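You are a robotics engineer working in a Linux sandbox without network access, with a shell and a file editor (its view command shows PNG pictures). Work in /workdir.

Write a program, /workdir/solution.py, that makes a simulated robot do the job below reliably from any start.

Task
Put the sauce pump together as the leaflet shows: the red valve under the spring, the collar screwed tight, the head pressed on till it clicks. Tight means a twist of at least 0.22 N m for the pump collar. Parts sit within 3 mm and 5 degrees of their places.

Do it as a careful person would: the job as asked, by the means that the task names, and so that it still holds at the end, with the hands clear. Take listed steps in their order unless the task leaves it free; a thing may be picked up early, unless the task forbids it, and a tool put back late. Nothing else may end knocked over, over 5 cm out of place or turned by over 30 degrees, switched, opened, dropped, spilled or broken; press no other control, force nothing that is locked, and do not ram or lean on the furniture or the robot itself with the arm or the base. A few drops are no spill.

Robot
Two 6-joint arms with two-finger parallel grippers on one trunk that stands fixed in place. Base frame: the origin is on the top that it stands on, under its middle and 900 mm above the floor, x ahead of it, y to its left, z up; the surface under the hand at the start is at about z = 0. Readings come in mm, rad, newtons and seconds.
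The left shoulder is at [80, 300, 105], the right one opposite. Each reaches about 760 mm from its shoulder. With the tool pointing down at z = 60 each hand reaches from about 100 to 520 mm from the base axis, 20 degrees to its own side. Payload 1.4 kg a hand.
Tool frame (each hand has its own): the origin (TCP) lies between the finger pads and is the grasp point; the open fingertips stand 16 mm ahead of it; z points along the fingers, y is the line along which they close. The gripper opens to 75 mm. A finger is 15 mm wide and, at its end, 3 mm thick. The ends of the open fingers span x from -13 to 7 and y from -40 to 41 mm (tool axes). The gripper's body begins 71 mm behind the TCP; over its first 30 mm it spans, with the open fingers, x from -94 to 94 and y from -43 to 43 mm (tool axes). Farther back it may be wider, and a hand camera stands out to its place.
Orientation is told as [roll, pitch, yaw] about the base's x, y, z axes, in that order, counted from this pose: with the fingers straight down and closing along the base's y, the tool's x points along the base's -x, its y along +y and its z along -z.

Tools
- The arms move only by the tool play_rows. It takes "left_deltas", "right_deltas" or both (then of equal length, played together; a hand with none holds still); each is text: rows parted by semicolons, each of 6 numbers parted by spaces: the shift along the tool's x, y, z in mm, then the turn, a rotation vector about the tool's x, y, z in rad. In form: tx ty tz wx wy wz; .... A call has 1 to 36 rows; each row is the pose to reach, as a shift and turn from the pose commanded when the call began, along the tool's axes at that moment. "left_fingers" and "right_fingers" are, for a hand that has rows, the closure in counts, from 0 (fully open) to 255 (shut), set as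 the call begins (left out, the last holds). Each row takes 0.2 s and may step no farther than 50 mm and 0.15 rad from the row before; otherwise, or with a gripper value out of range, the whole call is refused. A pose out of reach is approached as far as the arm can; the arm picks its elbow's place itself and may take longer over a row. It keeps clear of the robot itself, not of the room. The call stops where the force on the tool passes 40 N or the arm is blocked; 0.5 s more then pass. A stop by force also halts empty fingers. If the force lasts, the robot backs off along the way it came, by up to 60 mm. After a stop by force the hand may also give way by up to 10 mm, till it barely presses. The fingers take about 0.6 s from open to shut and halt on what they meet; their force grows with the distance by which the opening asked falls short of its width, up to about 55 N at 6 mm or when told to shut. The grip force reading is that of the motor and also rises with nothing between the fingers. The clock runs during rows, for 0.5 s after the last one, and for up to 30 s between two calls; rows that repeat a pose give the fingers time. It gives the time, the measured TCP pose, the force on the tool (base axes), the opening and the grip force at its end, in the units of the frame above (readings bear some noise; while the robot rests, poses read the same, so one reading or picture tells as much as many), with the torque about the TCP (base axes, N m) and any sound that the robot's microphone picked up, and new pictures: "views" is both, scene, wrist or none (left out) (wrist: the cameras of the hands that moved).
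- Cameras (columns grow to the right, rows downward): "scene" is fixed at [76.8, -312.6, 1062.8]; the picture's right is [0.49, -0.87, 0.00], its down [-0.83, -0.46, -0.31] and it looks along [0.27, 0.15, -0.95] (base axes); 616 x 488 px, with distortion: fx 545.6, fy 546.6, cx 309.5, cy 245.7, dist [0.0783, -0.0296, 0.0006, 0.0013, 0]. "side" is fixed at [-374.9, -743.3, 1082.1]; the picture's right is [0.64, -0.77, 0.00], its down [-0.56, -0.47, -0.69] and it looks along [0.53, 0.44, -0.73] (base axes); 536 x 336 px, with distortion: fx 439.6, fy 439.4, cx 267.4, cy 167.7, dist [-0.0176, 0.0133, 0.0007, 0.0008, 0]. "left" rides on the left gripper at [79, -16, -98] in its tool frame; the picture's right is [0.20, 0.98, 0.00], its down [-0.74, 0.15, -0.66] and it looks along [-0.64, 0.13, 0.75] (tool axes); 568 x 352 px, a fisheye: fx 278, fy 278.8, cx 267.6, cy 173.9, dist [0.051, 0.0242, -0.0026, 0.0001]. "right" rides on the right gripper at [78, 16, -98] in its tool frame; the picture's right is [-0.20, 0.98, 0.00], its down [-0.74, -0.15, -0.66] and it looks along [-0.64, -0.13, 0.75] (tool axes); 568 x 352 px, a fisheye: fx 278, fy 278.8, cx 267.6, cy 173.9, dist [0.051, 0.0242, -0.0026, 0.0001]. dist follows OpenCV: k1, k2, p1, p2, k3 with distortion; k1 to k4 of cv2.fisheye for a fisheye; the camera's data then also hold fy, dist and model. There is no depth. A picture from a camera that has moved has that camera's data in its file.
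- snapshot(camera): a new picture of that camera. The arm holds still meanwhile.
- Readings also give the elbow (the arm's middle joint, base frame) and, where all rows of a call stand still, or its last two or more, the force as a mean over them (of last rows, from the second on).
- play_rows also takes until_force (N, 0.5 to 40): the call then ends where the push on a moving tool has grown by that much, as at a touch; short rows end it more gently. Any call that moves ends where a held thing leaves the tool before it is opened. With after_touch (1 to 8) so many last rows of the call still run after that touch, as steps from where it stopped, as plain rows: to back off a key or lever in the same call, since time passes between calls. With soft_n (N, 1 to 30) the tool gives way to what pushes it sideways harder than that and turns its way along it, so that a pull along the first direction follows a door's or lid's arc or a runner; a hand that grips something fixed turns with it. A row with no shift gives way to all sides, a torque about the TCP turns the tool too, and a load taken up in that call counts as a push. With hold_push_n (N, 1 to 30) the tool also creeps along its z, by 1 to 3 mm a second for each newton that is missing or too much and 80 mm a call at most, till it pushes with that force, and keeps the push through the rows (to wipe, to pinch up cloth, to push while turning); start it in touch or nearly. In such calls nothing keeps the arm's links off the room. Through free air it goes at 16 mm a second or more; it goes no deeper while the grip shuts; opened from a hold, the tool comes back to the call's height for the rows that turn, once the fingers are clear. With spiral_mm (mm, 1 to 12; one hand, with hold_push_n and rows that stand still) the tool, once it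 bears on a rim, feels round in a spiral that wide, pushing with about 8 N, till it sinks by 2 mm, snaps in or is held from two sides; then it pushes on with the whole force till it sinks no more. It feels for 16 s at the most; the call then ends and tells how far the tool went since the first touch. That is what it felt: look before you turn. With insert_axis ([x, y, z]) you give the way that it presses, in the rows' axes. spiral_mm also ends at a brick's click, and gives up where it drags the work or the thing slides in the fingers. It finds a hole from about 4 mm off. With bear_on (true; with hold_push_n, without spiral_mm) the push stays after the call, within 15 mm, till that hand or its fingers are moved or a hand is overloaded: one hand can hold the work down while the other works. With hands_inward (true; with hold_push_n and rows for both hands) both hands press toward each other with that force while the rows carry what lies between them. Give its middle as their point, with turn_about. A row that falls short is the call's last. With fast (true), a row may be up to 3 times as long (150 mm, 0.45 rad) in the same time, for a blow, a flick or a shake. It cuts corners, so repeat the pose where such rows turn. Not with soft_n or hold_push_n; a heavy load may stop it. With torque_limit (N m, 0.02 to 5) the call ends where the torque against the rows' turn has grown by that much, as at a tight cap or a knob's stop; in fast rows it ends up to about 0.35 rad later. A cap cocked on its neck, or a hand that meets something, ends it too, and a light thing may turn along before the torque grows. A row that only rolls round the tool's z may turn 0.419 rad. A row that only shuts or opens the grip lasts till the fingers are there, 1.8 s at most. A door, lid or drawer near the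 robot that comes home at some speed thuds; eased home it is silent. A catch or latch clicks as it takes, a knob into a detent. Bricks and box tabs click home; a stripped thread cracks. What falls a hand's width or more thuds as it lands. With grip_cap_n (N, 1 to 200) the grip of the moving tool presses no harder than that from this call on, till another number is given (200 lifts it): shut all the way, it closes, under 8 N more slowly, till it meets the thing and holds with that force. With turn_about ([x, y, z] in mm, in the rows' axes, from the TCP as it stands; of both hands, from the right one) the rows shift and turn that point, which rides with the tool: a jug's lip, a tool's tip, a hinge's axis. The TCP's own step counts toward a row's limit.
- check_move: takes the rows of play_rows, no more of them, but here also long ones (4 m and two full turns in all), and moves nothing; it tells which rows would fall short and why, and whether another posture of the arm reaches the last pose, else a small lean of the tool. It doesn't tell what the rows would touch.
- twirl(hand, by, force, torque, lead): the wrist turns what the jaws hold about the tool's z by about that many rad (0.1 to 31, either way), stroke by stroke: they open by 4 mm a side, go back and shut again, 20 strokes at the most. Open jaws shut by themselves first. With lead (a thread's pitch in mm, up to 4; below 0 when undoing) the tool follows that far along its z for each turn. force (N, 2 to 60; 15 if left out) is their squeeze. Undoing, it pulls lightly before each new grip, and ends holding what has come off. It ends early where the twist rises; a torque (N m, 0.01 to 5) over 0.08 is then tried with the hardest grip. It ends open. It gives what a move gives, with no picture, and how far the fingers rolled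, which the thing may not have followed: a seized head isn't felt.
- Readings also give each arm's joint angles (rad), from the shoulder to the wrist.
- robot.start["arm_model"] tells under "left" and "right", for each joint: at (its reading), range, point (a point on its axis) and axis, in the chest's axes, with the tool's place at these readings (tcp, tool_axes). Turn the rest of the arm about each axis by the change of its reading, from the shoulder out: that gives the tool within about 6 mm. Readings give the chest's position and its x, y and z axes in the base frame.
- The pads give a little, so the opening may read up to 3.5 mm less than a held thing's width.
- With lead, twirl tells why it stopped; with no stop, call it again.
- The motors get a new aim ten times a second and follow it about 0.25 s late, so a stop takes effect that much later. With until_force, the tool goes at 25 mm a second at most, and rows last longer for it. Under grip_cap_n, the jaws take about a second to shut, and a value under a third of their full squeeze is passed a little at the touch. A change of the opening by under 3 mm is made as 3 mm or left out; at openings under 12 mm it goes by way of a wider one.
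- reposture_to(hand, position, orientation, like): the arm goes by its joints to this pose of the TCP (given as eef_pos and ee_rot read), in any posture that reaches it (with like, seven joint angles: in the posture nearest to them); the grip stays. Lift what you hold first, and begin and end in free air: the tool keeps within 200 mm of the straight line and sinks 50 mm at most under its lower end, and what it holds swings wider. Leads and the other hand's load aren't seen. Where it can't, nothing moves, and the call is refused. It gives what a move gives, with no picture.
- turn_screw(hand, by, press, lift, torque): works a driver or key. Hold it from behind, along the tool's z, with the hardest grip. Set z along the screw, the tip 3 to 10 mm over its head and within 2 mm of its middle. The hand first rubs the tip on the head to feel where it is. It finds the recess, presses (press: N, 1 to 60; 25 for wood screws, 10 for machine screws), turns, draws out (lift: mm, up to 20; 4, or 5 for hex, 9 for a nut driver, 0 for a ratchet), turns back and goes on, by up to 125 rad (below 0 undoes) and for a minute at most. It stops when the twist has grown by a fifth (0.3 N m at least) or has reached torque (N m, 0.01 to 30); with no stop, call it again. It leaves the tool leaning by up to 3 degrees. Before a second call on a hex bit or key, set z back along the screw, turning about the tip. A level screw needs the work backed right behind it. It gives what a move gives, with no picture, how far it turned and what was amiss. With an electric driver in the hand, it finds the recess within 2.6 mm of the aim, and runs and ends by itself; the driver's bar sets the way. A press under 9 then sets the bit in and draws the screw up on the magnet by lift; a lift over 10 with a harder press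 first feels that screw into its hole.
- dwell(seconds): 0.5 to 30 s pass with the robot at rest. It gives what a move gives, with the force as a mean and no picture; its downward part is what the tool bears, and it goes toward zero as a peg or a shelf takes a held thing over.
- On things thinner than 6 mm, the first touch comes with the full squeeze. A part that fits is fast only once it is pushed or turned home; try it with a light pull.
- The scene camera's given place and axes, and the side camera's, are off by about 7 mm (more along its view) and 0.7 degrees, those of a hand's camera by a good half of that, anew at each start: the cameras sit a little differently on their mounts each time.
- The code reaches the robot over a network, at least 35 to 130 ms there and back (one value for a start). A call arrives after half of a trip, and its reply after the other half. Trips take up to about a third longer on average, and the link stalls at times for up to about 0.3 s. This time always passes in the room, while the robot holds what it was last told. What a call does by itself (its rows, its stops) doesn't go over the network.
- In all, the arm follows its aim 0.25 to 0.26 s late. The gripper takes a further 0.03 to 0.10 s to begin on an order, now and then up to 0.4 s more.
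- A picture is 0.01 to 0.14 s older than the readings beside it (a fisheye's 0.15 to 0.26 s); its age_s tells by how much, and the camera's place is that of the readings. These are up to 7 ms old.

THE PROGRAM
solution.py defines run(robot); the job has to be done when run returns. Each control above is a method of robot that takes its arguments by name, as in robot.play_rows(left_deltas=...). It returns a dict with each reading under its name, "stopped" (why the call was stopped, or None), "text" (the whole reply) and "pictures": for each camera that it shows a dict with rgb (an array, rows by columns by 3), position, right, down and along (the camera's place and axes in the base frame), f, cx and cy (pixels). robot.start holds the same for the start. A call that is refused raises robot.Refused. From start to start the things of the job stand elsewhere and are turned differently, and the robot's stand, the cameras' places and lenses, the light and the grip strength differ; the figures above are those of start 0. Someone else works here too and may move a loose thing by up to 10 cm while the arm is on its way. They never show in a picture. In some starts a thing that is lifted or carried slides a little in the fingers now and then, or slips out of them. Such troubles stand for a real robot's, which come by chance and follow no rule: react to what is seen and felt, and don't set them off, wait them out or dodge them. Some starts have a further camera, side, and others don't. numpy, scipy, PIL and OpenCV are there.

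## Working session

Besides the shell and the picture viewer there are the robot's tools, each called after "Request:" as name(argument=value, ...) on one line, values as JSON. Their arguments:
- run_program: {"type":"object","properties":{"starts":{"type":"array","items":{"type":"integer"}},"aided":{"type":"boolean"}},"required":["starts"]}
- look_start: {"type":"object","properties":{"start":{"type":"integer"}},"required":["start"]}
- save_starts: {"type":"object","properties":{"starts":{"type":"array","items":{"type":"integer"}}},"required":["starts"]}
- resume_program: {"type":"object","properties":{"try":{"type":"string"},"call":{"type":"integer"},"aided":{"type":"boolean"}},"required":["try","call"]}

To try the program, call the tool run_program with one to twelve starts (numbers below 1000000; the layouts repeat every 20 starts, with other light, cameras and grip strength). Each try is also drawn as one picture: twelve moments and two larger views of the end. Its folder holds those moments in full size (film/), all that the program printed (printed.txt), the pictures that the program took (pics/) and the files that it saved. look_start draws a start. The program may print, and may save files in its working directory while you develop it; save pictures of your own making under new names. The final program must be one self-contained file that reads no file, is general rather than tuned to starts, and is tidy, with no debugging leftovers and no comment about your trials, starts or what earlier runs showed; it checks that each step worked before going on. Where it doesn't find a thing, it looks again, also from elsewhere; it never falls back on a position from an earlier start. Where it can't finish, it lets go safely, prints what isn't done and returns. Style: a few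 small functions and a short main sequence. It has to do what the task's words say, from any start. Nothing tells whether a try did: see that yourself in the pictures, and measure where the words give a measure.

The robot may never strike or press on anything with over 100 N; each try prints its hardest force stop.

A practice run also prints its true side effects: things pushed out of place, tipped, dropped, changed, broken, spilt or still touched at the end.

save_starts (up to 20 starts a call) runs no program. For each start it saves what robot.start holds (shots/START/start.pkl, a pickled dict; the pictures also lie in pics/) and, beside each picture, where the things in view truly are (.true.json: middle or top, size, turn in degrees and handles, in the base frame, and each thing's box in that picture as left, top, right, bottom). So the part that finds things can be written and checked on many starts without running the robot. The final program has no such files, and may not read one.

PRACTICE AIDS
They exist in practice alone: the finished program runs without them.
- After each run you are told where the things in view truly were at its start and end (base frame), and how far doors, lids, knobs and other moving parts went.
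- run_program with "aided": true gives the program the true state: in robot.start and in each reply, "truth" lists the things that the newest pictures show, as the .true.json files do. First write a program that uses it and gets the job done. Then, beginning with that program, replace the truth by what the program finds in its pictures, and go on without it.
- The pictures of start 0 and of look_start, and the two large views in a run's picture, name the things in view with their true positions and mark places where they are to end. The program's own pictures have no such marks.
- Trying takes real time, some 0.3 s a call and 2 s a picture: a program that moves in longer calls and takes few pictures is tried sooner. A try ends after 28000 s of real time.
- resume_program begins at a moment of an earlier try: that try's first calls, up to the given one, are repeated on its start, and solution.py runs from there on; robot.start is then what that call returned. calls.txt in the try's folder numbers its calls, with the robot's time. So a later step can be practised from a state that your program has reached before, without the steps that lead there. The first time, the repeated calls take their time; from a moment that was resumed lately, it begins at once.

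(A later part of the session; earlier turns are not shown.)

```bash
cd /workdir && cat src/d_calib.py src/e_plan.py
```

```text
# ---------------------------------------------------------------- calibration

# Looks over the top for the left arm, mirrored for the right: x, y, z, then heading, lean and roll in degrees.
LOOKS = [(250, 280, 230, 0, 35, 0), (370, 330, 200, -35, 30, 0), (380, 120, 250, -10, 40, 25),
         (260, 60, 170, -60, 15, 0), (330, -60, 190, -30, 35, -25), (270, 170, 220, 10, 50, 0),
         (340, 180, 160, -55, 25, 30), (300, 40, 240, -10, 35, -30)]
# Straight edges of a finger in the tool's frame, y counted from its inner face: start, end, outward direction.
FINGER_EDGES = np.array([[(5.94, 2.6, 14.53), (6.57, 6.93, -12.85), Y], [(6.57, 6.93, -12.85), (7.23, 16.75, -38), Y],
                         [(5.94, 0, 14.53), (5.94, 2.6, 14.53), Z], [(-6.11, 0, 14.53), (-18.63, 0, 0.53), -Y],
                         [(-18.63, 0, 0.53), (-57.09, 2.13, -45), -Y]])
ARM_SPREAD = np.array([0.01, 0.012, 0.012, 0.04, 0.04, 0.04, 2.5, 2.5, 3.5, 0.004, 0.004, 0.004, 0.003, 2, 2, 1.2])
SCENE_SPREAD = np.array([7, 7, 15, 0.01, 0.01, 0.01])
STRAY_SPREAD = np.array([0.05, 0.1, 0.1, 0.1, 0.1, 0.1]) * DEG
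BOARD_SPREAD = np.array([30, 30, 0.01, 1e-5, 1e-5, 0.05])


def finger_edge_errors(arm, views):
    """Finds the open fingers in an arm's pictures; returns their pixel errors as a function of the mount's error."""
    grey = np.quantile([view.picture["rgb"].mean(2) for view in views], 0.7, axis=0)
    image = cv2.GaussianBlur(np.minimum(grey / 255, 0.7) ** 2.2, (0, 0), 0.7).astype(np.float32)
    edges = [(start + share * (end - start) + views[0].hands[arm.name][1] / 2 * Y, outwards, unit(end - start))
             for start, end, outwards in FINGER_EDGES for share in np.linspace(0.15, 0.85, 2 + int(norm(end - start) / 4))]
    points, outwards, along = np.moveaxis(np.concatenate([edges, np.array(edges) * [1, -1, 1]]), 1, 0)
    mount_error = np.zeros(6)
    for spread in (12, 8, 5, 3, 2, 1.5):
        pixels, normals = pixels_across(views[0], points, outwards, along, arm.drawn_mount @ from_row(mount_error))
        offsets = np.arange(-2.5 * spread - 1, 2.5 * spread + 1.1, 0.5)
        profiles = sample(image, pixels[:, None] + offsets[:, None] * normals[:, None])
        found, strength = strongest_step(np.gradient(profiles, axis=1), offsets, spread)
        weights = np.minimum(strength / 0.01, 1) * 3 / spread

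        def errors(error, pixels=pixels, normals=normals, found=found, weights=weights):
            moved = views[0].project(points, arm.drawn_mount @ from_row(error)) - pixels
            return weights * ((moved * normals).sum(1) - found)

        mount_error = ARM_SPREAD[6:12] * robust_step(lambda x: errors(x * ARM_SPREAD[6:12]), mount_error / ARM_SPREAD[6:12])
    return errors


def match_features(views):
    """Indices of two views and the two rays, for each feature that both of them show."""
    sift, features, matches = cv2.SIFT_create(contrastThreshold=0.015), [], []
    for view in views:
        brightest = np.max([other.picture["rgb"].mean(2) for other in views if other.camera == view.camera], axis=0)
        beside_fingers = cv2.erode((brightest > 110).astype(np.uint8), np.ones((11, 11)))
        grey = cv2.cvtColor(view.picture["rgb"], cv2.COLOR_RGB2GRAY)
        spots, codes = sift.detectAndCompute(grey, None if view.camera == "scene" else beside_fingers)
        features.append((view.rays(cv2.KeyPoint_convert(spots) - 0.25), np.sqrt(codes / codes.sum(1, keepdims=True))))
    for i, j in itertools.combinations(range(len(views)), 2):
        distance = 1 - features[i][1] @ features[j][1].T
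        partner, nearest = distance.argmin(1), np.partition(distance, 1, axis=1)
        clear = (nearest[:, 0] < 0.6 * nearest[:, 1]) & (distance.argmin(0)[partner] == np.arange(len(partner)))
        matches += [(i, j, features[i][0][k], features[j][0][partner[k]]) for k in np.nonzero(clear)[0]]
    return [np.array(column) for column in zip(*matches)]


def ray_errors(cameras, matches):
    """For each matched feature: by how many pixels its two rays miss each other."""
    first, second, u, v = matches
    u, v = np.einsum("nab,nb->na", cameras[first, :3, :3], u), np.einsum("nab,nb->na", cameras[second, :3, :3], v)
    base = place(cameras[second]) - place(cameras[first])
    a, b = np.cross(base, u), np.cross(base, v)
    return 278 * (a * v).sum(1) / np.sqrt((a * a).sum(1) + (b * b).sum(1))


def calibrate(rig, views, board):
    """Finds the errors of arms and cameras that make all pictures agree; corrects the views and the board."""
    spreads = [ARM_SPREAD, ARM_SPREAD, SCENE_SPREAD, BOARD_SPREAD, np.tile(STRAY_SPREAD, len(views))]
    fingers = [finger_edge_errors(arm, [view for view in views if view.camera == name]) for name, arm in rig.arms.items()]
    matches, first_board = match_features(views), board.pose
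    joints = {name: np.array([view.joints[name] for view in views]) for name in rig.arms}
    drawn = np.array([camera_pose(view.picture) for view in views])

    def state(scaled):
        *arms, scene, moved, stray = np.split(scaled * np.concatenate(spreads), np.cumsum([len(s) for s in spreads[:-1]]))
        models = {name: ArmModel(arm.side, arm.drawn_mount, error) for (name, arm), error in zip(rig.arms.items(), arms)}
        poses = {name: model.tool(joints[name] + stray.reshape(-1, 6)) @ model.mount for name, model in models.items()}
        poses["scene"] = drawn @ from_row(scene)
        cameras = np.array([poses[view.camera][k] for k, view in enumerate(views)])
        return models, scene, cameras, first_board @ from_row(moved)

    def residuals(scaled):
        models, _, cameras, board_pose = state(scaled)
        mounts = [errors(model.error[6:12]) for errors, model in zip(fingers, models.values())]
        edges = [errors(board_pose, camera) for errors, camera in zip(rims, cameras)]
        return np.concatenate([ray_errors(cameras, matches) / tolerance, *mounts, *edges])

    scaled = np.zeros(sum(map(len, spreads)))
    for tolerance, edge_spread in ((30, 0), (12, 0), (5, 0), (2.5, 0), (2, 8), (2, 4), (1.5, 2), (1.5, 1)):
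        rims = [outline_errors(view, board, [], edge_spread) for view in views if edge_spread]
        scaled = robust_step(residuals, scaled)
        models, rig.scene_error, cameras, board.pose = state(scaled)
        for view, camera in zip(views, cameras):
            view.pose = camera
            view.hands = {name: (model.tool(view.joints[name]), view.hands[name][1]) for name, model in models.items()}
    for name, arm in rig.arms.items():
        arm.model = models[name]


def balance_colours(rig, views, board):
    """Sets each camera's gains so that the board looks the same to all."""
    points = apply(board.pose, np.transpose(grid(np.arange(-120, 121, 8), np.arange(-300, 301, 8), [BOARD_TOP])))
    for camera, gains in rig.balance.items():
        colours = np.vstack([sample(blur(view.picture["rgb"], 1), view.project(points[shown(view, points, [])]))
                             for view in views if view.camera == camera])
        gains[:] = BOARD_COLOUR / np.median(colours[colours[:, 2] > 1.15 * colours[:, 0] + 3], axis=0)
    likeness.cache_clear()
# ---------------------------------------------------------------- planning

TIGHT = 0.42  # the twist that is given to the collar, in N m
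BACK_OFF, LIFT, SPARE = 55.0, 35.0, 15.0  # the way in along the fingers, the way up, and the opening beyond a part's width
HOVER = 5.0  # how high over a rim a part is lined up with it
GRAZING = -100
SPINS = turn(Z, np.arange(0, 360, 15) * DEG)


@dataclass
class Grasps:
    """Ways to hold a part, as arrays over heading and kind: the tool in the part's frame, the width held, and merit."""
    tools: np.ndarray
    widths: np.ndarray
    merits: np.ndarray


@cache
def grasps_of(part):
    """Across the part's axis at each of its grips and at any lean, and by its two ends."""
    kinds = [(height, width, lean, 0, rank) for rank, (height, width) in enumerate(part.grips) for lean in range(-145, 146, 10)]
    kinds += [(part.middle[2], part.length, 90, roll, 4) for roll in (-90, 90) if part.length < 50]
    height, width, lean, roll, rank = np.array(kinds, float).T
    tools = SPINS[:, None] @ tool_pose(height[:, None] * Z, 0, lean * DEG, roll * DEG) @ shift(-PINCH)
    widths = np.tile(width, (len(SPINS), 1))
    unlike = len(SPINS) // part.turns
    gaps = clearance(hand(tools[:unlike].reshape(-1, 4, 4), widths[:unlike].reshape(-1, 1) + 3), [part.at(np.eye(4))], 1.0)
    return Grasps(tools, widths, np.float32(np.where(np.resize(gaps, widths.shape) > 0.7, -rank, -np.inf)))


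def ease(arm, stations, wanted, obstacles):
    """How comfortably the arm takes all stations, each a pair of tool poses and openings; -inf where it cannot,
    and far below zero where it might graze something."""
    joints = [arm.model.solve(tools[wanted]) for tools, _ in stations]
    slack = np.min([room(q) for q in joints], axis=0)
    gaps = np.where(slack > 0.04, 10.0, -9)
    for q, (_, openings) in zip(joints, stations):
        open_ = gaps > -3
        if open_.any():
            movers = limbs(arm, q[open_], np.minimum(openings[wanted][open_, None], 75))
            gaps[open_] = np.minimum(gaps[open_], clearance(movers, obstacles, 10.0))
    scores = np.full(wanted.shape, -np.inf, np.float32)
    scores[wanted] = np.where(gaps > -3, np.minimum(slack, 0.3) / 0.1 + gaps / 2 + GRAZING * (gaps < 3) * (1.3 - gaps / 20), -np.inf)
    return scores


def ease_at_rest(arms, pose, grasps, obstacles):
    """For each arm and grasp: the ease of taking a part up from this pose, or of setting it down there."""
    tools, opening = pose @ grasps.tools, grasps.widths + SPARE
    stations = [(tools @ shift(-back * Z), opening + 75 * (back > 30)) for back in (0, 10, 22, BACK_OFF)]
    stations.append((shift(LIFT * Z) @ tools, grasps.widths))
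    lean = np.pi - tilt(tools)
    wanted = np.isfinite(grasps.merits).any(0) & (lean < 50 * DEG + place(tools)[..., 2] / 150)
    return np.array([ease(arm, stations, wanted, obstacles) - abs(lean - 20 * DEG) / (30 * DEG) for arm in arms], np.float32)


def lowest_hold(part, tools):
    """How far down on the pump the part can be carried, with the tool held like this in the part's frame."""
    fingertips = apply(tools, FINGER[:6])[..., 2].min(-1)
    return np.maximum(part.seat, (part.mouth if part.peg else part.seat) + 1.7 - fingertips)


def arrival(part):
    """The height on the pump to which a part is brought before it is looked at."""
    return part.mouth + 16 + part.gates[0].blocked / 2


def steep(arm, grasps):
    """Whether the hand's camera looks down on the part rather than at its side."""
    return unit(place(grasps.tools @ arm.model.mount - grasps.tools @ shift(PINCH)))[..., 2] > np.cos(38 * DEG)


def ease_at_pump(arms, part, crock, grasps, obstacles):
    """The same for putting it on the pump. It is better if the hand's camera sees what the part goes into, and if
    the other arm can look along the line on which the fingers close, as a part may swing about that line."""
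    height, lean = lowest_hold(part, grasps.tools), np.pi - tilt(grasps.tools)
    low, high = crock @ shift(height[..., None] * Z) @ grasps.tools, crock @ shift(arrival(part) * Z) @ grasps.tools
    opening = grasps.widths + SPARE
    stations = [(low, opening), (high, grasps.widths), (low @ shift(-BACK_OFF * Z), opening)]
    wanted = np.isfinite(grasps.merits) & (height <= part.free) & (lean < 110 * DEG) & (abs(grasps.tools[..., 2, 1]) < 0.5)
    below = place(inv(grasps.tools @ arms[0].model.mount) @ shift(-12 * Z))
    unseen = ramp(abs(np.arctan2(below[..., 1], below[..., 2])), 28 * DEG, 36 * DEG)
    merits = -abs(lean - 20 * DEG) / (20 * DEG) - 3 * steep(arms[0], grasps) - 4 * unseen
    return np.array([ease(arm, stations, wanted, obstacles) + merits
                     + 3 * abs(low[..., :2, 1] @ unit(place(crock)[:2] - [80, -300 * arm.side])) for arm in arms], np.float32)


def spun(eases):
    """The eases for each of the SPINS that the part may be given."""
    return np.array([np.roll(eases, -k, -2) for k in range(len(SPINS))])


def same_poses(part, pose):
    return [pose] + part.reversible * [pose @ shift(2 * part.middle) @ turn(X, np.pi)]


@dataclass
class Carry:
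    """One taking up and setting down: the part as it lies and as it is to lie, and the tool in its frame."""
    score: float
    arm: Arm
    start: np.ndarray
    end: np.ndarray
    tool: np.ndarray
    width: float


def best_carry(arms, grasps, starts, taking, ends, putting):
    """Taking and putting hold the eases at each of the starts and ends."""
    scores = np.array(taking)[:, None] + putting + grasps.merits
    start, end, arm, *grasp = np.unravel_index(scores.argmax(), scores.shape)
    return Carry(scores.max(), arms[arm], starts[start], ends[end], grasps.tools[tuple(grasp)], grasps.widths[tuple(grasp)])


def stops_at(spot, arms, part, board, grasps, obstacles):
    """Ways to leave a part at a spot: upright, tipped so that it falls upright, or on its side.

    For each: its poses over all spins, the ease of putting it so, and of taking it up again."""
    def eases(way):
        pose = resting(part, shift(spot) @ way @ shift(-part.middle), board)
        fits = clearance([part.at(pose @ SPINS)], obstacles) > 1
        return pose @ SPINS, spun(ease_at_rest(arms, pose, grasps, obstacles)) + np.float32(np.where(fits, 0, -np.inf))[:, None, None, None]

    poses, upright = eases(np.eye(4))
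    stops = [(poses, upright + 6, upright)]
    for spin in SPINS[::3]:
        if part.length < 30:
            stops.append((*eases(spin @ turn(Y, 30 * DEG) @ inv(spin)), upright))
        if part.name != "lid":
            poses, lying = eases(spin @ turn(Y, -90 * DEG))
            stops.append((poses, lying - 2, lying))
    return stops


def free_spots(part, board, things):
    """Places on the board with room all round for the part and a hand, the roomiest first."""
    spots = apply(board.pose, np.transpose(grid(np.arange(-80, 81, 20), np.arange(-250, 251, 25), [BOARD_TOP])))
    gaps = np.min([thing.distance(spots + 14 * Z) for thing in things if thing.name not in ("top", "board")], axis=0)
    gaps, chosen = np.minimum(gaps, 90) - norm(spots - place(part.pose), axis=1) / 20, []
    for spot in spots[np.argsort(-gaps)]:
        if all(norm(spot - other) > 90 for other in chosen):
            chosen.append(spot)
    return chosen[:3]


def axis_grasps(arms, crock, leans, heights, opening, obstacles):
    """For each arm and lean: the tool poses all round the pump at the first height, and its ease at all heights."""
    for arm, lean in itertools.product(arms, leans):
        tools = [crock @ tool_pose(height * Z, np.arange(72) * 5 * DEG, lean * DEG) @ shift(-PINCH) for height in heights]
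        stations = [(poses, np.full(72, opening)) for poses in (*tools, tools[0] @ shift(-BACK_OFF * Z))]
        yield arm, tools[0], ease(arm, stations, np.ones(72, bool), obstacles) - lean / 5


def route(arm, goal, obstacles):
    """Joints to pass on a free way to the goal: straight, or raised at the shoulder, or by ever wider detours."""
    def gaps(path):
        movers = limbs(arm, path, arm.opening() if arm.load else 75)
        if arm.load:
            movers.append(arm.load.at(arm.model.tool(path) @ arm.hold))
        return clearance(movers, obstacles, 30.0)

    def free(a, b):
        path = arm.between(a, b, 0.4)
        from_ends = norm(place(arm.model.tool(path))[:, None] - place(arm.model.tool(ends)), axis=-1)
        needed = np.minimum((np.minimum(at_ends, 22) - 3 + 0.12 * from_ends).min(1), 25)
        return room(path).min() > min(0.02, room(a) - 0.01) and (gaps(path) >= needed).all()

    ends, random = np.array([arm.joints(), goal]), np.random.default_rng(0)
    at_ends, trees = gaps(ends), [[[ends[0]]], [[goal]]]
    if free(*ends):
        return [goal]
    for attempt in range(240):
        own, other = trees[attempt % 2], trees[1 - attempt % 2]
        way = own[random.integers(len(own)) * (attempt > 20)]
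        stop = way[-1] - min(0.12 * (attempt // 2 + 1), 0.6) * np.eye(6)[1] if attempt < 10 else \
            way[-1] + random.normal([0, -0.2, 0, 0, 0, 0], 0.3)
        if free(way[-1], stop):
            own.append(way + [stop])
            for rest in sorted(other, key=lambda rest: norm(rest[-1] - stop))[:3]:
                if free(stop, rest[-1]):
                    return (own[-1] + rest[::-1])[::1 - 2 * (attempt % 2)][1:]
    raise NoWay(f"the {arm.name} arm has no free way")


def lookouts(arm, target, distances, aside):
    """Joints from which the arm's camera sees a point just beyond its fingertips, or that far to the picture's side;
    with the camera's places."""
    heading, lean, roll, distance = grid(np.arange(0, 360, 12) * DEG, np.arange(5, 70, 10) * DEG,
                                         np.arange(-100, 101, 50) * DEG, distances)
    seen = apply(arm.model.mount, distance[:, None] * unit([aside, -0.24, 1]))
    joints = arm.model.solve(tool_pose(target, heading, lean, roll) @ shift(-seen))
    joints = joints[room(joints) > 0.08]
    return joints, place(arm.model.tool(joints) @ arm.model.mount)
```

```bash
cd /workdir && cat src/f_job.py src/h_main.py
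```

```text
# ---------------------------------------------------------------- the work top

BERTHS = (1.3, 1.6, 2, 2.5, 3)  # ever wider berths to give the other arm, until the robot is content


def parked(arm):
    return solve_joints(arm.side, tool_pose([60, 560 * arm.side, 240], 90 * DEG * arm.side, 25 * DEG))


class Bench:
    """What is known of the work top and of the pump so far, and ways to learn more."""

    def __init__(self, robot):
        self.rig, self.parts = Rig(robot), pump_parts()
        self.arms, self.crock = list(self.rig.arms.values()), self.parts["crock"]
        self.board, self.floor, self.views, self.fixtures, self.fitted = None, None, [], [], []
        self.random, self.whim = np.random.default_rng(0), 0  # a liking for other grasps, after one has failed

    def covers(self, *without):
        return [part for part in self.parts.values() if part.pose is not None and part not in without]

    def things(self, *without, pump=0.5):
        """All that the arms keep clear of, the pump by this berth; while a part is missing, it may stand anywhere."""
        missing, unknown = [part for part in self.parts.values() if part.pose is None], []
        if missing:
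            height = max(part.length for part in missing) + 18
            unknown.append(Thing("unknown", [box((-230, 200), (-400, 400), (0, height))], self.board.pose, 0.6))
        if missing and self.fitted:
            height = max(part.mouth + part.length for part in missing)
            unknown.append(Thing("unknown", [slab(120, 120, 20, 100, height)], self.crock.pose, 0.6))
        known = [replace(part, berth=pump) if part in self.fitted else part for part in self.covers(*without)]
        return self.fixtures + unknown + known

    def obstacles(self, arm, berth, then=()):
        """These and the other arm, where it is and where it goes then."""
        other = self.rig.other(arm)
        pieces = [piece for joints in (other.joints(), *then) for piece in limbs(other, joints, other.opening())]
        return self.things(arm.load, pump=1.0) + [replace(piece, berth=berth) for piece in pieces]

    def travel(self, arm, joints, anyhow=False):
        if np.isnan(joints).any():
            raise NoWay(f"a place is out of the {arm.name} arm's reach")
        for berth in BERTHS:
            way = route(arm, joints, self.obstacles(arm, berth))
            if self.rig.allows(arm, way) or anyhow and berth == BERTHS[-1]:
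                break
        else:
            raise NoWay(f"the {arm.name} arm would come too near the robot")
        arm.swing(*way, opening=None if arm.load else 75)

    def park(self, *arms):
        for arm in arms:
            if abs(arm.joints() - parked(arm)).max() > 0.1:
                self.travel(arm, parked(arm), anyhow=True)

    def look(self, camera):
        self.views.append(self.rig.look(camera))
        return self.views[-1]

    def take_post(self, arm, target, down, near, side=None, then=()):
        """Sets the arm's camera on the target, as nearly as may be that many degrees above it, that near, and on that
        side; it leaves the other arm room to go through the joints in then."""
        options = [lookouts(arm, target, near + np.array([0, 30, 60, 100, 150]), aside) for aside in (0, -0.7, 0.75)]
        joints, eyes = map(np.concatenate, zip(*options))
        lines = unit(eyes - target)
        costs = abs(np.arcsin(lines[:, 2]) / DEG - down) / 15 + norm(eyes - target, axis=1) / 70 + abs(joints[:, 5]) / 4
        costs[len(options[0][0]):] += 1
        if side is not None:
            costs += 4 * norm(unit(lines[:, :2]) - unit(side[:2]), axis=1)
        for cover in self.obstacles(arm, 1):
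            costs += 5 * cover.hides(target, eyes) * (cover.distance(target[None]) > 6)
        joints = joints[np.argsort(costs)]
        for berth in BERTHS:
            obstacles = self.obstacles(arm, berth, then)
            while len(joints) and not (clear := clearance(limbs(arm, joints[:60], 75), obstacles, 26.0) > 25).any():
                joints = joints[60:]
            if len(joints):
                post, joints = joints[clear.argmax()], joints[clear.argmax() + 1:]
                with suppress(NoWay):
                    way = route(arm, post, self.obstacles(arm, berth))
                    if self.rig.allows(arm, way, then):
                        arm.swing(*way, opening=75)
                        return True
        return False

    def look_round(self, target, down=45, near=190):
        """Takes two near pictures of a place, from the left and from the right."""
        views = []
        for side in (1, -1):
            arm = self.arms[int(target[1] + 170 * side < 0)]
            self.park(self.rig.other(arm))
            if self.take_post(arm, target, down, near, side * Y - 0.8 * X):
                views.append(self.look(arm.name))
        return views

    def calibrate(self):
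        for arm in self.arms:
            heading = -arm.side * arm.joints()[0]
            raised = tool_pose(place(shift([60, 300 * arm.side, 240]) @ turn(Z, heading) @ shift(280 * X)), heading, 25 * DEG)
            arm.swing(solve_joints(arm.side, raised), parked(arm), opening=75)
        self.board = find_board(self.look("scene"))
        for arm in self.arms:
            looks = np.array(LOOKS) * [1, arm.side, 1, arm.side * DEG, DEG, arm.side * DEG]
            stops = solve_joints(arm.side, tool_pose(looks[:, :3], *looks[:, 3:].T))
            for joints in stops:
                arm.swing(joints)
                self.look(arm.name)
            arm.swing(stops[0], parked(arm))
        calibrate(self.rig, self.views, self.board)
        balance_colours(self.rig, self.views, self.board)
        self.fixtures = fixtures(self.board)

    def scan(self, down=55):
        """Takes pictures of the whole board from above."""
        self.park(*self.arms)
        self.look("scene")
        spots = place(self.board.pose @ shift(np.outer([270, 90, -90, -270], Y)))
        for arm in self.arms:
            for spot in spots[::arm.side]:
                if arm.side * spot[1] > -200 and self.take_post(arm, spot, down, 290):
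                    self.look(arm.name)
            self.park(arm)

    def locate(self, part, hints=(), dropped=False):
        """Finds a part in the pictures so far; while they leave doubt, looks nearer, farther afield and from elsewhere."""
        part.pose = None
        for attempt, sure in enumerate((0.38, 0.29, 0.24, 0.2, 0.17)):
            found = find(self.views, part, self.board, 90 if attempt < 3 else 220, self.covers())
            if dropped:
                deck = self.crock.pose @ shift(((105 if self.fitted else 100) - BOARD_TOP) * Z)
                found += find(self.views, part, Thing("deck", [slab(114, 114, 10, 0, BOARD_TOP)], deck), 0, self.covers())
            if len(hints):
                pose, score = find_near(self.views, part, hints, self.covers() + [self.board])
                found.append((pose, 1.3 * score))
            found = best_first(found)
            rivals = [score - 0.25 for pose, score in found if norm(place(pose - found[0][0])) > 30]
            if found and found[0][1] > sure + 0.5 * max(rivals + [0]):
                part.pose = found[0][0]
                return
            if attempt == 2 or not found:
                self.scan(35 + 8 * attempt)
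            for pose, _ in found[:1 + (attempt > 0)]:
                self.look_round(place(pose @ shift(part.middle)), 55 - 6 * attempt)
        raise Trouble(f"the {part.name} is nowhere to be seen")

    def find_label(self):
        """Turns the crock's frame so that its x points to the label."""
        for _ in range(4):
            shares = label_shares(self.views, self.crock, self.covers(self.crock))
            guesses = np.where(np.isnan(shares), 0.33, shares)
            if np.sort(guesses)[-1] > np.sort(guesses)[-2] + 0.15:
                self.move_pump(self.crock.pose @ turn(Z, guesses.argmax() * 90 * DEG) @ inv(self.crock.pose))
                self.rig.up, self.floor = self.crock.pose[:3, 2], self.crock.pose[2, 3]
                return
            for side in np.argsort(-guesses)[:2]:
                face = self.crock.pose @ turn(Z, side * 90 * DEG) @ shift([65, 0, 45])
                arm = self.arms[int(face[1, 3] + 400 * face[1, 0] < 0)]
                self.park(self.rig.other(arm))
                if self.take_post(arm, place(face), 35, 220, face[:3, 0]):
                    self.look(arm.name)
        raise Trouble("the crock's label is not to be seen")

    def survey(self):
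        self.calibrate()
        self.scan()
        self.parts["plunger"].pose = self.board.pose @ shift(PLUNGER_SOCKET)
        for name in ("crock", "lid", "barrel", "collar", "head", "first ring", "second ring", "valve", "spring"):
            self.locate(self.parts[name])
        self.find_label()

    def find_again(self, part):
        """Looks how a part has come to lie that was just set down."""
        self.views.clear()
        self.look_round(place(part.pose @ shift(part.middle)), 55)
        self.locate(part, [part.pose])

    def survey_again(self, handled):
        """Takes new pictures, and looks for the part that was handled last and for all that is no longer where it was."""
        hints = []
        if handled.pose is not None and handled not in self.fitted and not (handled.name in SUNK and self.on_pump(handled)):
            hints, handled.pose = [handled.pose], None
        self.views.clear()
        self.scan()
        if self.fitted:
            self.find_pump()
        for part in self.covers(*self.fitted, handled, *[self.crock] * bool(self.fitted)):
            pose, score = refit(self.views, part, part.pose, self.board, self.covers(part))
            part.pose = None if score < 0.15 else pose if score > 0.3 else part.pose
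        if self.crock.pose is None:
            self.locate(self.crock)
            self.find_label()
        if hints and norm(place(hints[0] - self.crock.pose)[:2]) < 25:
            lowest = handled.mouth - handled.length / 2 if handled.name in SUNK else handled.seat - 7
            hints.extend(self.crock.pose @ shift(np.arange(handled.mouth, lowest, -8)[:, None] * Z))
        for part in self.parts.values():
            if part.pose is None:
                self.locate(part, hints * (part is handled), dropped=part is handled)

    def find_pump(self):
        """Finds the crock with all that is on it, in case that it was moved."""
        pump = replace(self.crock, solids=joined(self.crock, *(part for part in self.fitted if part.name not in SUNK)))
        before, others = self.crock.pose, self.covers(self.crock, *self.fitted)
        pose, score = refit(self.views, pump, before, self.board, others)
        pose, score = best_first(find(self.views, pump, self.board, 90, others) + [(pose, 1.2 * score)])[0]
        if norm(place(pose - before)) > 20 and score > 0.15:
            self.move_pump(pose @ inv(before))
            self.find_label()
            self.seat(self.fitted)
        self.find_lid()

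    def find_lid(self):
        """Brings the pump's pose up to date by its lid. Returns how that lies, and where the crock truly stands under it."""
        lid, others = self.parts["lid"], self.covers(self.crock, *self.fitted)
        top = Thing("lid", joined(*(part for part in self.fitted if part.name not in SUNK)), lid.pose)
        views = self.look_round(place(lid.pose), 30, 210)
        if len(views) < 2:
            raise Trouble("the hands cannot look at the pump")
        top.pose, _ = fit(views, top, freedoms((5, 5, 3), (1, 1, 3)), others + [self.crock])
        crock = self.crock.at(shift((self.floor - self.crock.pose[2, 3]) * Z) @ self.crock.pose)
        crock.pose, _ = fit(views, crock, freedoms((6, 6, 0), (0, 0, 4)), others + [top])
        looses = [freedoms((1.5, 1.5, 1.5), (2, 2, 1.5)), freedoms((2, 2, 0), (0, 0, 1.5))]
        (pose, score), (stand, _) = fit_pair(views, [top, crock], looses, [10 * Z, 80 * Z], others)
        if score < 0.2:
            raise Trouble("the pump is not where it was")
        self.move_pump(shift(place(pose - lid.pose)) @ lid.pose @ turn(Z, yaw(inv(lid.pose) @ pose)) @ inv(lid.pose))
        return pose, stand

    def on_pump(self, part):
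        local = inv(self.crock.pose) @ part.pose
        return norm(local[:2, 3]) < 7 and abs(local[2, 2]) > 0.95 and part.seat - 15 < self.height(part) < part.mouth - 1

    def height(self, part):
        """Of the part's lower end, counted from the crock's underside."""
        return min((inv(self.crock.pose) @ pose)[2, 3] for pose in same_poses(part, part.pose))

    def seat(self, parts):
        for part in parts:
            part.pose = self.crock.pose @ shift(part.seat * Z)

    def move_pump(self, move):
        for part in {self.crock, *self.fitted}:
            part.pose = move @ part.pose
# ---------------------------------------------------------------- the job

def stand_clear(bench):
    """Lets go of whatever is held and takes the hands away, as far as that can be done."""
    for step in (lambda: free_hands(bench), *(lambda arm=arm: bench.park(arm) for arm in bench.arms)):
        try:
            step()
        except Trouble as trouble:
            print(f"The hands may not be clear, as {trouble}.")


def run(robot):
    bench = Bench(robot)
    steps = list(bench.parts.values())[1:]
    try:
        bench.survey()
        for part in steps:
            mount(bench, part)
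        print("The pump is together.")
    except Trouble as trouble:
        print(f"Stopping, as {trouble}. Not done: {', '.join(part.name for part in steps if part not in bench.fitted)}.")
    stand_clear(bench)
```

```bash
cd /workdir && cat src/g_work.py
```

```text
# ---------------------------------------------------------------- handling parts

def plan_carry(bench, part):
    """The first carry of the best way to the pump, and whether it ends there or at a stop on the board."""
    @cache
    def stops():
        spots = free_spots(part, bench.board, things)
        return [np.concatenate(column) for column in
                zip(*(stop for spot in spots for stop in stops_at(spot, arms, part, bench.board, grasps, things)))]

    arms, grasps, things, starts = bench.arms, grasps_of(part), bench.things(part), same_poses(part, part.pose)
    sunk = shift(np.clip(place(resting(part, part.pose, bench.board) - part.pose), -6, 0))
    taking, step = [ease_at_rest(arms, sunk @ start, grasps, things) + bench.whim for start in starts], len(SPINS) // part.turns
    at_pump = ease_at_pump(arms, part, bench.crock.pose, grasps, things)
    plain = (tilt(grasps.tools) > 120 * DEG) & ((part.name == "barrel") | ~steep(arms[0], grasps))
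    for anyhow, count in ((False, 0), (False, 1), (True, 0), (False, 2), (True, 1), (True, 2)):
        ends = bench.crock.pose @ SPINS[::step]
        putting = spun(np.where(plain | anyhow, at_pump, -np.inf))[::step]
        for _ in range(count):
            ends, leaving, retaking = stops()
            putting = leaving + (retaking + putting.max(0) + grasps.merits).max((1, 2, 3), keepdims=True)
        carry = best_carry(arms, grasps, starts, taking, ends, putting)
        if carry.score > GRAZING / 2 + min(0, np.max(taking + grasps.merits)):
            break
    if not np.isfinite(carry.score):
        raise Trouble(f"the {part.name} lies where no hand can take it")
    return carry, count == 0


def approach(bench, arm, tool, thing, covers, point):
    """Brings the open hand near a tool pose; returns the move by which its own camera corrects a point of a thing."""
    bench.park(bench.rig.other(arm))
    bench.travel(arm, arm.model.solve(tool @ shift(-BACK_OFF * Z)))
    pose, score = glimpse(bench.look(arm.name), thing, point, covers + [bench.board])
    move = place(pose @ shift(point)) - place(thing.pose @ shift(point))
    if score < 0.15 or norm(move) > 9:
        raise Trouble(f"the {thing.name} is not where it was")
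    return shift(move)


def close_on(arm, tool, width):
    arm.slide(tool @ shift(-14 * Z), opening=min(75, width + SPARE))
    if arm.settle(tool, PINCH, 6) > 6:
        raise Trouble("something is in the fingers' way")
    arm.grip(0)
    if not -5 < arm.opening() - width < 3:
        raise Trouble("the fingers did not close on the part as they should")


def take(bench, part, carry):
    arm = carry.arm
    start = approach(bench, arm, carry.start @ carry.tool, part.at(carry.start), bench.covers(part),
                     place(carry.tool @ shift(PINCH))) @ carry.start
    close_on(arm, start @ carry.tool, carry.width)
    hold = inv(arm.pose()) @ start
    arm.load, arm.source, arm.hold = part, start, shift(-Y * place(hold @ carry.tool @ shift(PINCH))[1]) @ hold


def let_go(arm):
    arm.load = None
    arm.grip(min(75, arm.opening() + SPARE))
    arm.slide(arm.pose() @ shift(-BACK_OFF * Z))


def set_down(bench, arm, pose):
    tool = pose @ inv(arm.hold)
    bench.travel(arm, arm.model.solve(shift(LIFT * Z) @ tool))
    arm.settle(shift(12 * Z) @ tool, PINCH)
    arm.lower(shift(-6 * Z) @ tool, PINCH, 5)
    let_go(arm)


def watch(bench, arm, height, tools=()):
    """Sets the other arm's camera on the pump, along the line on which this arm's fingers close; it leaves room for these tool poses."""
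    target, other, side = place(bench.crock.pose @ shift(height * Z)), bench.rig.other(arm), arm.pose()[:3, 1]
    side = side * np.sign(side @ (place(other.model.links(other.joints())[0]) - target))
    then = [joints for joints in map(arm.model.solve, tools) if room(joints) > 0]
    if not bench.take_post(other, target, 22 if height > 150 else 30, 190, side, then):
        raise Trouble("the other hand cannot watch the pump")


def both_views(bench, arm):
    return [bench.look(arm.name), bench.look(bench.rig.other(arm).name)]


def landmark(bench, target):
    """A part of the pump together with the fitted ones that show where it is; with its freedoms and the other things."""
    names = {"barrel": ["lid"], "plunger": ["collar", "first ring", "second ring"]}.get(target.name, [])
    others = [bench.parts[name] for name in names if bench.parts[name] in bench.fitted]
    sway, spin = ((0.8 if others else 2.5), 0) if target.name == "plunger" else (0.4, 1.5)
    loose = freedoms((2.5, 2.5, 0.3 if target.name == "crock" else 1.5), (sway, sway, spin), (NECK_TOP - target.seat) * Z)
    return Thing(target.name, joined(target, *others), target.pose), loose, bench.covers(target, *others)


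def sight_on_pump(bench, arm, part, loose, pivot, target, height):
    """With both hands' cameras: how a part lies at the pump and how well that fits. The pump's pose is brought up to
    date by the target, as this arm has it."""
    marks, marks_loose, covers = landmark(bench, target)
    views, held, tries = both_views(bench, arm), part is arm.load, []
    for wide in (1, 3):
        tries.append(fit_pair(views, [part, marks], [wide * loose, marks_loose], [pivot, height * Z],
                              [cover for cover in covers if cover is not part], wide, riding=not held))
        if min(score for _, score in tries[0]) > 0.3:
            break
    (pose, score), (seen, sure) = max(tries, key=lambda fits: fits[0][1] * fits[1][1] * (1.25 if fits is tries[0] else 1))
    if sure < 0.08 or target is bench.crock and norm(place(seen - target.pose)) > 9:
        raise Trouble(f"the {target.name} is not where it was")
    neck, spin = shift((NECK_TOP - target.seat) * Z), turn(Z, yaw(inv(target.pose) @ seen))
    bench.move_pump(shift(place((seen - target.pose) @ neck)) @ target.pose @ spin @ inv(target.pose))
    target.pose = seen if target.name == "plunger" else target.pose
    return pose if held else target.pose @ inv(seen) @ pose, score


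def sight(bench, arm, gate, entered=False):
    """Brings the poses of the held part and of the pump up to date."""
    part, pivot = arm.load, place(inv(arm.hold) @ shift(PINCH))[2] * Z
    turns = (7, 7, 7) if part.name == "head" else (2, 2, 2) if part.name == "lid" else (0.8, 2, 0.8)
    loose = freedoms((1.5, 0.4, 1.5), turns, pivot, arm.hold[:3, :3])
    pose, score = sight_on_pump(bench, arm, part, loose, pivot, bench.parts[gate.target], gate.other)
    if score > 0.2:
        part.pose, arm.hold = pose, inv(arm.pose()) @ pose
    elif not entered:
        raise Trouble(f"the {part.name} is not in the fingers as it should be")


def offset(bench, part, gate):
    """Where the part's rim is, seen from the rim that it has to pass, in the crock's axes."""
    return place(part.pose @ shift(gate.own * Z) - bench.parts[gate.target].pose @ shift(gate.other * Z)) @ bench.crock.pose[:3, :3]


def tool_at(bench, arm, gate, spin, away):
    """The tool's pose that holds the part upright, with its rim this far from the gate's."""
    at_gate = shift(place(bench.parts[gate.target].pose @ shift(gate.other * Z) - bench.crock.pose)) @ bench.crock.pose
    return at_gate @ shift(away - gate.own * Z) @ spin @ inv(arm.hold)


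def line_up(bench, arm, gate, spin, away):
    """Brings the held part just over a gate."""
    for within in (0.9, 1.2, 1.5, 1.5):
        goal, point = tool_at(bench, arm, gate, spin, away), place(arm.hold @ shift(gate.own * Z))
        if norm(to_row(inv(arm.pose()) @ goal) / [8, 8, 8, 0.025, 0.025, 0.025]) > 1:
            arm.slide(goal)
        arm.arrive(point, place(goal @ shift(point)))
        sight(bench, arm, gate)
        if norm((offset(bench, arm.load, gate) - away) * [1, 1, 0.25]) < within and tilt(inv(bench.crock.pose) @ arm.load.pose) < 2.5 * DEG:
            break


def enter(bench, arm, gate, spin, away, force):
    """Lowers the held part through a gate, feeling about if it meets the rim; tells whether it is through."""
    def lower(push):
        goal = tool_at(bench, arm, gate, spin, offset(bench, part, gate) * [1, 1, 0] - gate.depth * Z)
        return gate.depth - arm.lower(goal, point, push)

    def is_in(felt):
        sight(bench, arm, gate, entered=True)
        return bench.rig.snaps > snaps or min(felt, -offset(bench, part, gate)[2]) > gate.inside

    part, point, snaps = arm.load, place(arm.hold @ shift(gate.own * Z)), bench.rig.snaps
    arm.arrive(point, place(tool_at(bench, arm, gate, spin, away) @ shift(point)), HOVER + gate.narrows + 2)
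    sunk = lower(force)
    for radius in gate.feel:
        if sunk < gate.inside + 0.6 and bench.rig.snaps == snaps:
            arm.wiggle(point, radius)
            sunk = lower(force)
    return is_in(sunk) or norm(offset(bench, part, gate)[:2]) < gate.catch and is_in(lower(part.force))


def insert(bench, arm, spin):
    """Leads the held part through its gates, lifting it and looking again whenever it stays on a rim."""
    part = arm.load
    low = bench.crock.pose @ spin @ shift(lowest_hold(part, inv(arm.hold)) * Z) @ inv(arm.hold)
    watch(bench, arm, part.mouth, [shift(-20 * Z) @ low, low @ shift(-BACK_OFF * Z)])
    sight(bench, arm, part.gates[0])
    for gate in part.gates:
        for attempt in range(8):
            away = np.sqrt(max(attempt - 1, 0)) * turn(Z, 2.4 * attempt)[:3, 0] / 2 + (HOVER + gate.blocked * (attempt == 0)) * Z
            turned = spin @ turn(Z, DEG * np.sign(attempt) * (-1) ** attempt * (part.name == "lid"))
            line_up(bench, arm, gate, turned, away)
            if enter(bench, arm, gate, turned, away, gate.force + min(attempt, 3) * 2 * (gate.catch > 0)):
                break
            arm.slide(shift((HOVER + 6 - offset(bench, part, gate)[2]) * bench.rig.up) @ arm.pose())
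        else:
            raise Trouble(f"the {part.name} does not go in")


def straighten(bench, arm, spin):
    """Sets the held head square on the stem, which leaves it some play."""
    part, gate = arm.load, arm.load.gates[0]
    for _ in range(4):
        sight(bench, arm, gate, entered=True)
        if norm(to_row(inv(bench.crock.pose @ spin) @ part.pose)[3:]) < 1.5 * DEG:
            break
        arm.settle(tool_at(bench, arm, gate, spin, offset(bench, part, gate) * Z), place(arm.hold))


def push_down(bench, arm, spin):
    """Takes the held part down the pump as far as the fingers can, leaves it there and looks how it sits."""
    part, low = arm.load, lowest_hold(arm.load, inv(arm.hold))
    beyond, force = 12 if low == part.seat else 4, 7 if part.name == "head" and bench.rig.snaps else part.force
    goal = place(inv(bench.crock.pose) @ part.pose) * [1, 1, 0] + (low - beyond) * Z
    for last in (False, False, True):
        left = arm.lower(bench.crock.pose @ shift(goal) @ spin @ inv(arm.hold), place(arm.hold), force)
        if left < beyond + 5 or last or not part.peg:
            break
        arm.wiggle(place(arm.hold), 2.5, force / 2)
    if part.name == "head":
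        watch(bench, arm, part.mouth, [arm.pose() @ shift(-BACK_OFF * Z)])
        straighten(bench, arm, spin)
    let_go(arm)
    if part.name in SUNK:
        part.pose = bench.crock.pose @ shift(bench.height(part) * Z)
    else:
        inspect(bench, arm, part)


def inspect(bench, arm, part):
    """Finds how a part sits on the pump."""
    target = bench.parts[part.gates[-1].target]
    watch(bench, arm, (part.seat + part.grips[0][0] + min(part.mouth, BARREL_TOP)) / 2)
    height = max(bench.height(part), part.seat)
    part.pose = bench.crock.pose @ turn(Z, yaw(inv(bench.crock.pose) @ part.pose)) @ shift(height * Z)
    loose = freedoms((0.7, 0.7, 4), (part.sway, part.sway, part.sway * (part.turns < 24)), part.middle)
    part.pose, score = sight_on_pump(bench, arm, part, loose, min(part.mouth - height, part.length) * Z, target, part.gates[-1].other)
    if score < 0.15:
        raise Trouble(f"the {part.name} is not to be seen on the pump")


def bring(bench, part):
    """Puts a loose part on the pump, or else lays it where that can be done from."""
    carry, to_pump = plan_carry(bench, part)
    take(bench, part, carry)
    carry.arm.slide(shift(LIFT * Z) @ carry.arm.pose(), 8)
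    if to_pump:
        spin = inv(bench.crock.pose) @ carry.end
        bench.travel(carry.arm, carry.arm.model.solve(carry.end @ shift(arrival(part) * Z) @ inv(carry.arm.hold)))
        insert(bench, carry.arm, spin)
        push_down(bench, carry.arm, spin)
    else:
        set_down(bench, carry.arm, carry.end)
        bench.find_again(part)


def push_again(bench, part):
    """Takes a new hold of a part that is on the pump but not home."""
    sleeves = [bench.parts[name] for name in ("barrel", "collar") if part.name == "lid" and bench.parts[name] in bench.fitted]
    grasps, things, crock = grasps_of(part), bench.things(part, *sleeves), bench.crock.pose
    start = part.pose if part.turns < 24 else crock @ shift(bench.height(part) * Z)
    end = crock @ turn(Z, yaw(inv(crock) @ start) - wrap(yaw(inv(crock) @ start), 2 * np.pi / part.turns))
    carry = best_carry(bench.arms, grasps, [start], [ease_at_rest(bench.arms, start, grasps, things) + bench.whim],
                       [end], ease_at_pump(bench.arms, part, end, grasps, things)[None])
    if not np.isfinite(carry.score):
        raise Trouble(f"no hand can push the {part.name} home")
    take(bench, part, carry)
    if part.name == "lid":
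        carry.arm.slide(shift(8 * bench.rig.up) @ carry.arm.pose())
        insert(bench, carry.arm, inv(crock) @ end)
    push_down(bench, carry.arm, inv(crock) @ end)


def press(bench, barrel):
    """Presses the barrel home, with the fingertips on its rim."""
    lid, clear, low = bench.parts["lid"], bench.height(barrel) + barrel.length + 20, BARREL_TOP - 6
    options = axis_grasps(bench.arms, bench.crock.pose, (15, 22, 30, 40, 50), (clear + 6, low + 12), 30, bench.things(barrel))
    arm, tools, scores = max(options, key=lambda option: option[2].max())
    if not np.isfinite(scores.max()):
        raise Trouble("no hand can press on the barrel")
    tool, up = tools[scores.argmax()], bench.rig.up
    bench.move_pump(approach(bench, arm, tool, lid, bench.covers(lid), 20 * Z))
    aim = shift(place(bench.crock.pose - tool @ shift(FINGERTIP))) @ tool
    arm.slide(shift(clear * up) @ aim, opening=24)
    arm.settle(shift((clear - 8) * up) @ aim, FINGERTIP)
    left = arm.lower(shift(low * up) @ aim, FINGERTIP, barrel.force)
    arm.slide(shift(15 * Z) @ arm.pose())
    arm.slide(arm.pose() @ shift(-35 * Z), opening=75)
    if left < 2.5:
        barrel.pose = None
        raise Trouble("there is no barrel in the lid")
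    barrel.pose = bench.crock.pose @ shift((low + left - 2 - barrel.length) * Z)
    inspect(bench, arm, barrel)


def turn_stroke(arm, path):
    """Turns what the fingers hold along these joints, at last in small steps; tells whether it took a firm twist."""
    path = path + arm.aim - path[0]
    stopped = arm.play([*path[1:], path[-1]], torque_limit=0.3)["stopped"]
    for _ in range(10 if stopped else 0):
        at = norm(path - arm.aim, axis=1).argmin()
        if arm.reading("torque") @ arm.rig.up > TIGHT or at == len(path) - 1:
            break
        arm.play([arm.aim + (path[at + 1] - path[at]) / 2] * 2, trust=0)
    tight = arm.reading("torque") @ arm.rig.up > TIGHT
    arm.play([arm.joints()] * 2)
    return tight


def screw_tight(bench, collar):
    """Turns the collar stroke by stroke, with the hand leaning past the stem, until it takes a firm twist."""
    def sweep(option):
        runs = np.tile(option[2], 2) > GRAZING / 2
        lengths = [np.argmin(np.append(runs[start:start + 25], False)) for start in range(72)]
        start = max(range(72), key=lambda start: (lengths[start], np.tile(option[2], 2)[start:start + lengths[start]].sum()))
        return option[0], option[1][np.arange(start, start + lengths[start])[::-1] % 72]

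    options = axis_grasps(bench.arms, bench.crock.pose, (15, 22, 30), [127], 58, bench.things(collar))
    arm, tools = max(map(sweep, options), key=lambda option: len(option[1]))
    if len(tools) < 6:
        raise Trouble("no hand has room to turn the collar")
    tools = approach(bench, arm, tools[len(tools) // 2], collar, bench.covers(collar), collar.middle) @ tools
    path = arm.model.solve(tools)
    arm.slide(tools[len(tools) // 2], opening=58)
    for _ in range(int(1700 / (5 * len(tools) - 5))):
        arm.play(path[norm(path - arm.joints(), axis=1).argmin()::-1])
        arm.settle(tools[0], PINCH)
        arm.grip(0)
        arm.slide(shift(-1.5 * bench.rig.up) @ arm.pose(), trust=0)
        tight = turn_stroke(arm, path)
        arm.grip(58)
        if tight:
            arm.slide(arm.pose() @ shift(-BACK_OFF * Z), opening=75)
            collar.pose = bench.crock.pose @ shift((collar.seat + 1) * Z)
            return arm
    raise Trouble("the collar does not come tight")


def is_home(bench, part):
    local = inv(bench.crock.pose) @ part.pose
    level = abs(local[2, 2]) > np.cos(part.lean * DEG)
    return -5 < bench.height(part) - part.seat < part.spare and level and (part.name != "head" or bench.rig.snaps and abs(yaw(local)) < 3 * DEG)


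def free_hands(bench):
    """Leaves what a hand holds on the pump if it is there, or else where it came from."""
    for arm in bench.arms:
        arm.ease_off()
        if arm.load and not bench.on_pump(arm.load) and arm.load not in bench.fitted:
            arm.slide(shift(np.clip(arrival(arm.load) - bench.height(arm.load), 0, LIFT) * Z) @ arm.pose())
            bench.park(bench.rig.other(arm))
            set_down(bench, arm, arm.source)
        elif arm.load or arm.opening() < 70:
            let_go(arm)


def advance(bench, part):
    """Does what is next needed to get a part into its place; tells whether it is there now."""
    tight = part.name != "collar"
    if not bench.on_pump(part):
        bring(bench, part)
    elif part.name == "barrel":
        press(bench, part)
    elif part.name == "collar" and bench.height(part) < part.free:
        inspect(bench, screw_tight(bench, part), part)
        tight = True
    elif not is_home(bench, part):
        push_again(bench, part)
    if not (bench.on_pump(part) and is_home(bench, part) and tight):
        return False
    bench.fitted.append(part)
    bench.seat(bench.fitted[:-1] if part.name in SUNK else bench.fitted)
    return True


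def keep_seated(bench, lid):
    """Sets the lid back if it has left its seat, as it lifts with whatever sticks in it; tells whether it was there."""
    pose, stand = bench.find_lid()
    local = inv(stand) @ pose
    if local[2, 3] + 57 * tilt(local) < lid.seat + 6.8:
        return True
    if bench.parts["collar"] in bench.fitted:
        lid.grips = ((31, 46), (27, 46))
        grasps_of.cache_clear()
    lid.pose, bench.crock.pose = pose, stand
    try:
        push_again(bench, lid)
    finally:
        bench.seat(bench.fitted)
    return False


def persist(bench, step, part):
    """Repeats a step until it tells that the part is in its place, and looks afresh whenever something goes wrong."""
    troubled, bench.whim = False, 0
    for _ in range(12):
        try:
            if troubled:
                free_hands(bench)
                bench.survey_again(part)
            troubled = False
            if step(bench, part):
                return
        except Trouble as trouble:
            print(f"Looking again, as {trouble}.")
            troubled, bench.whim = True, np.float32(bench.random.normal(0, 2, (2, len(SPINS), 1)))
    raise Trouble(f"the {part.name} would not go into its place")


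def mount(bench, part):
    persist(bench, advance, part)
    if part.name in ("plunger", "head"):
        persist(bench, keep_seated, bench.parts["lid"])
```

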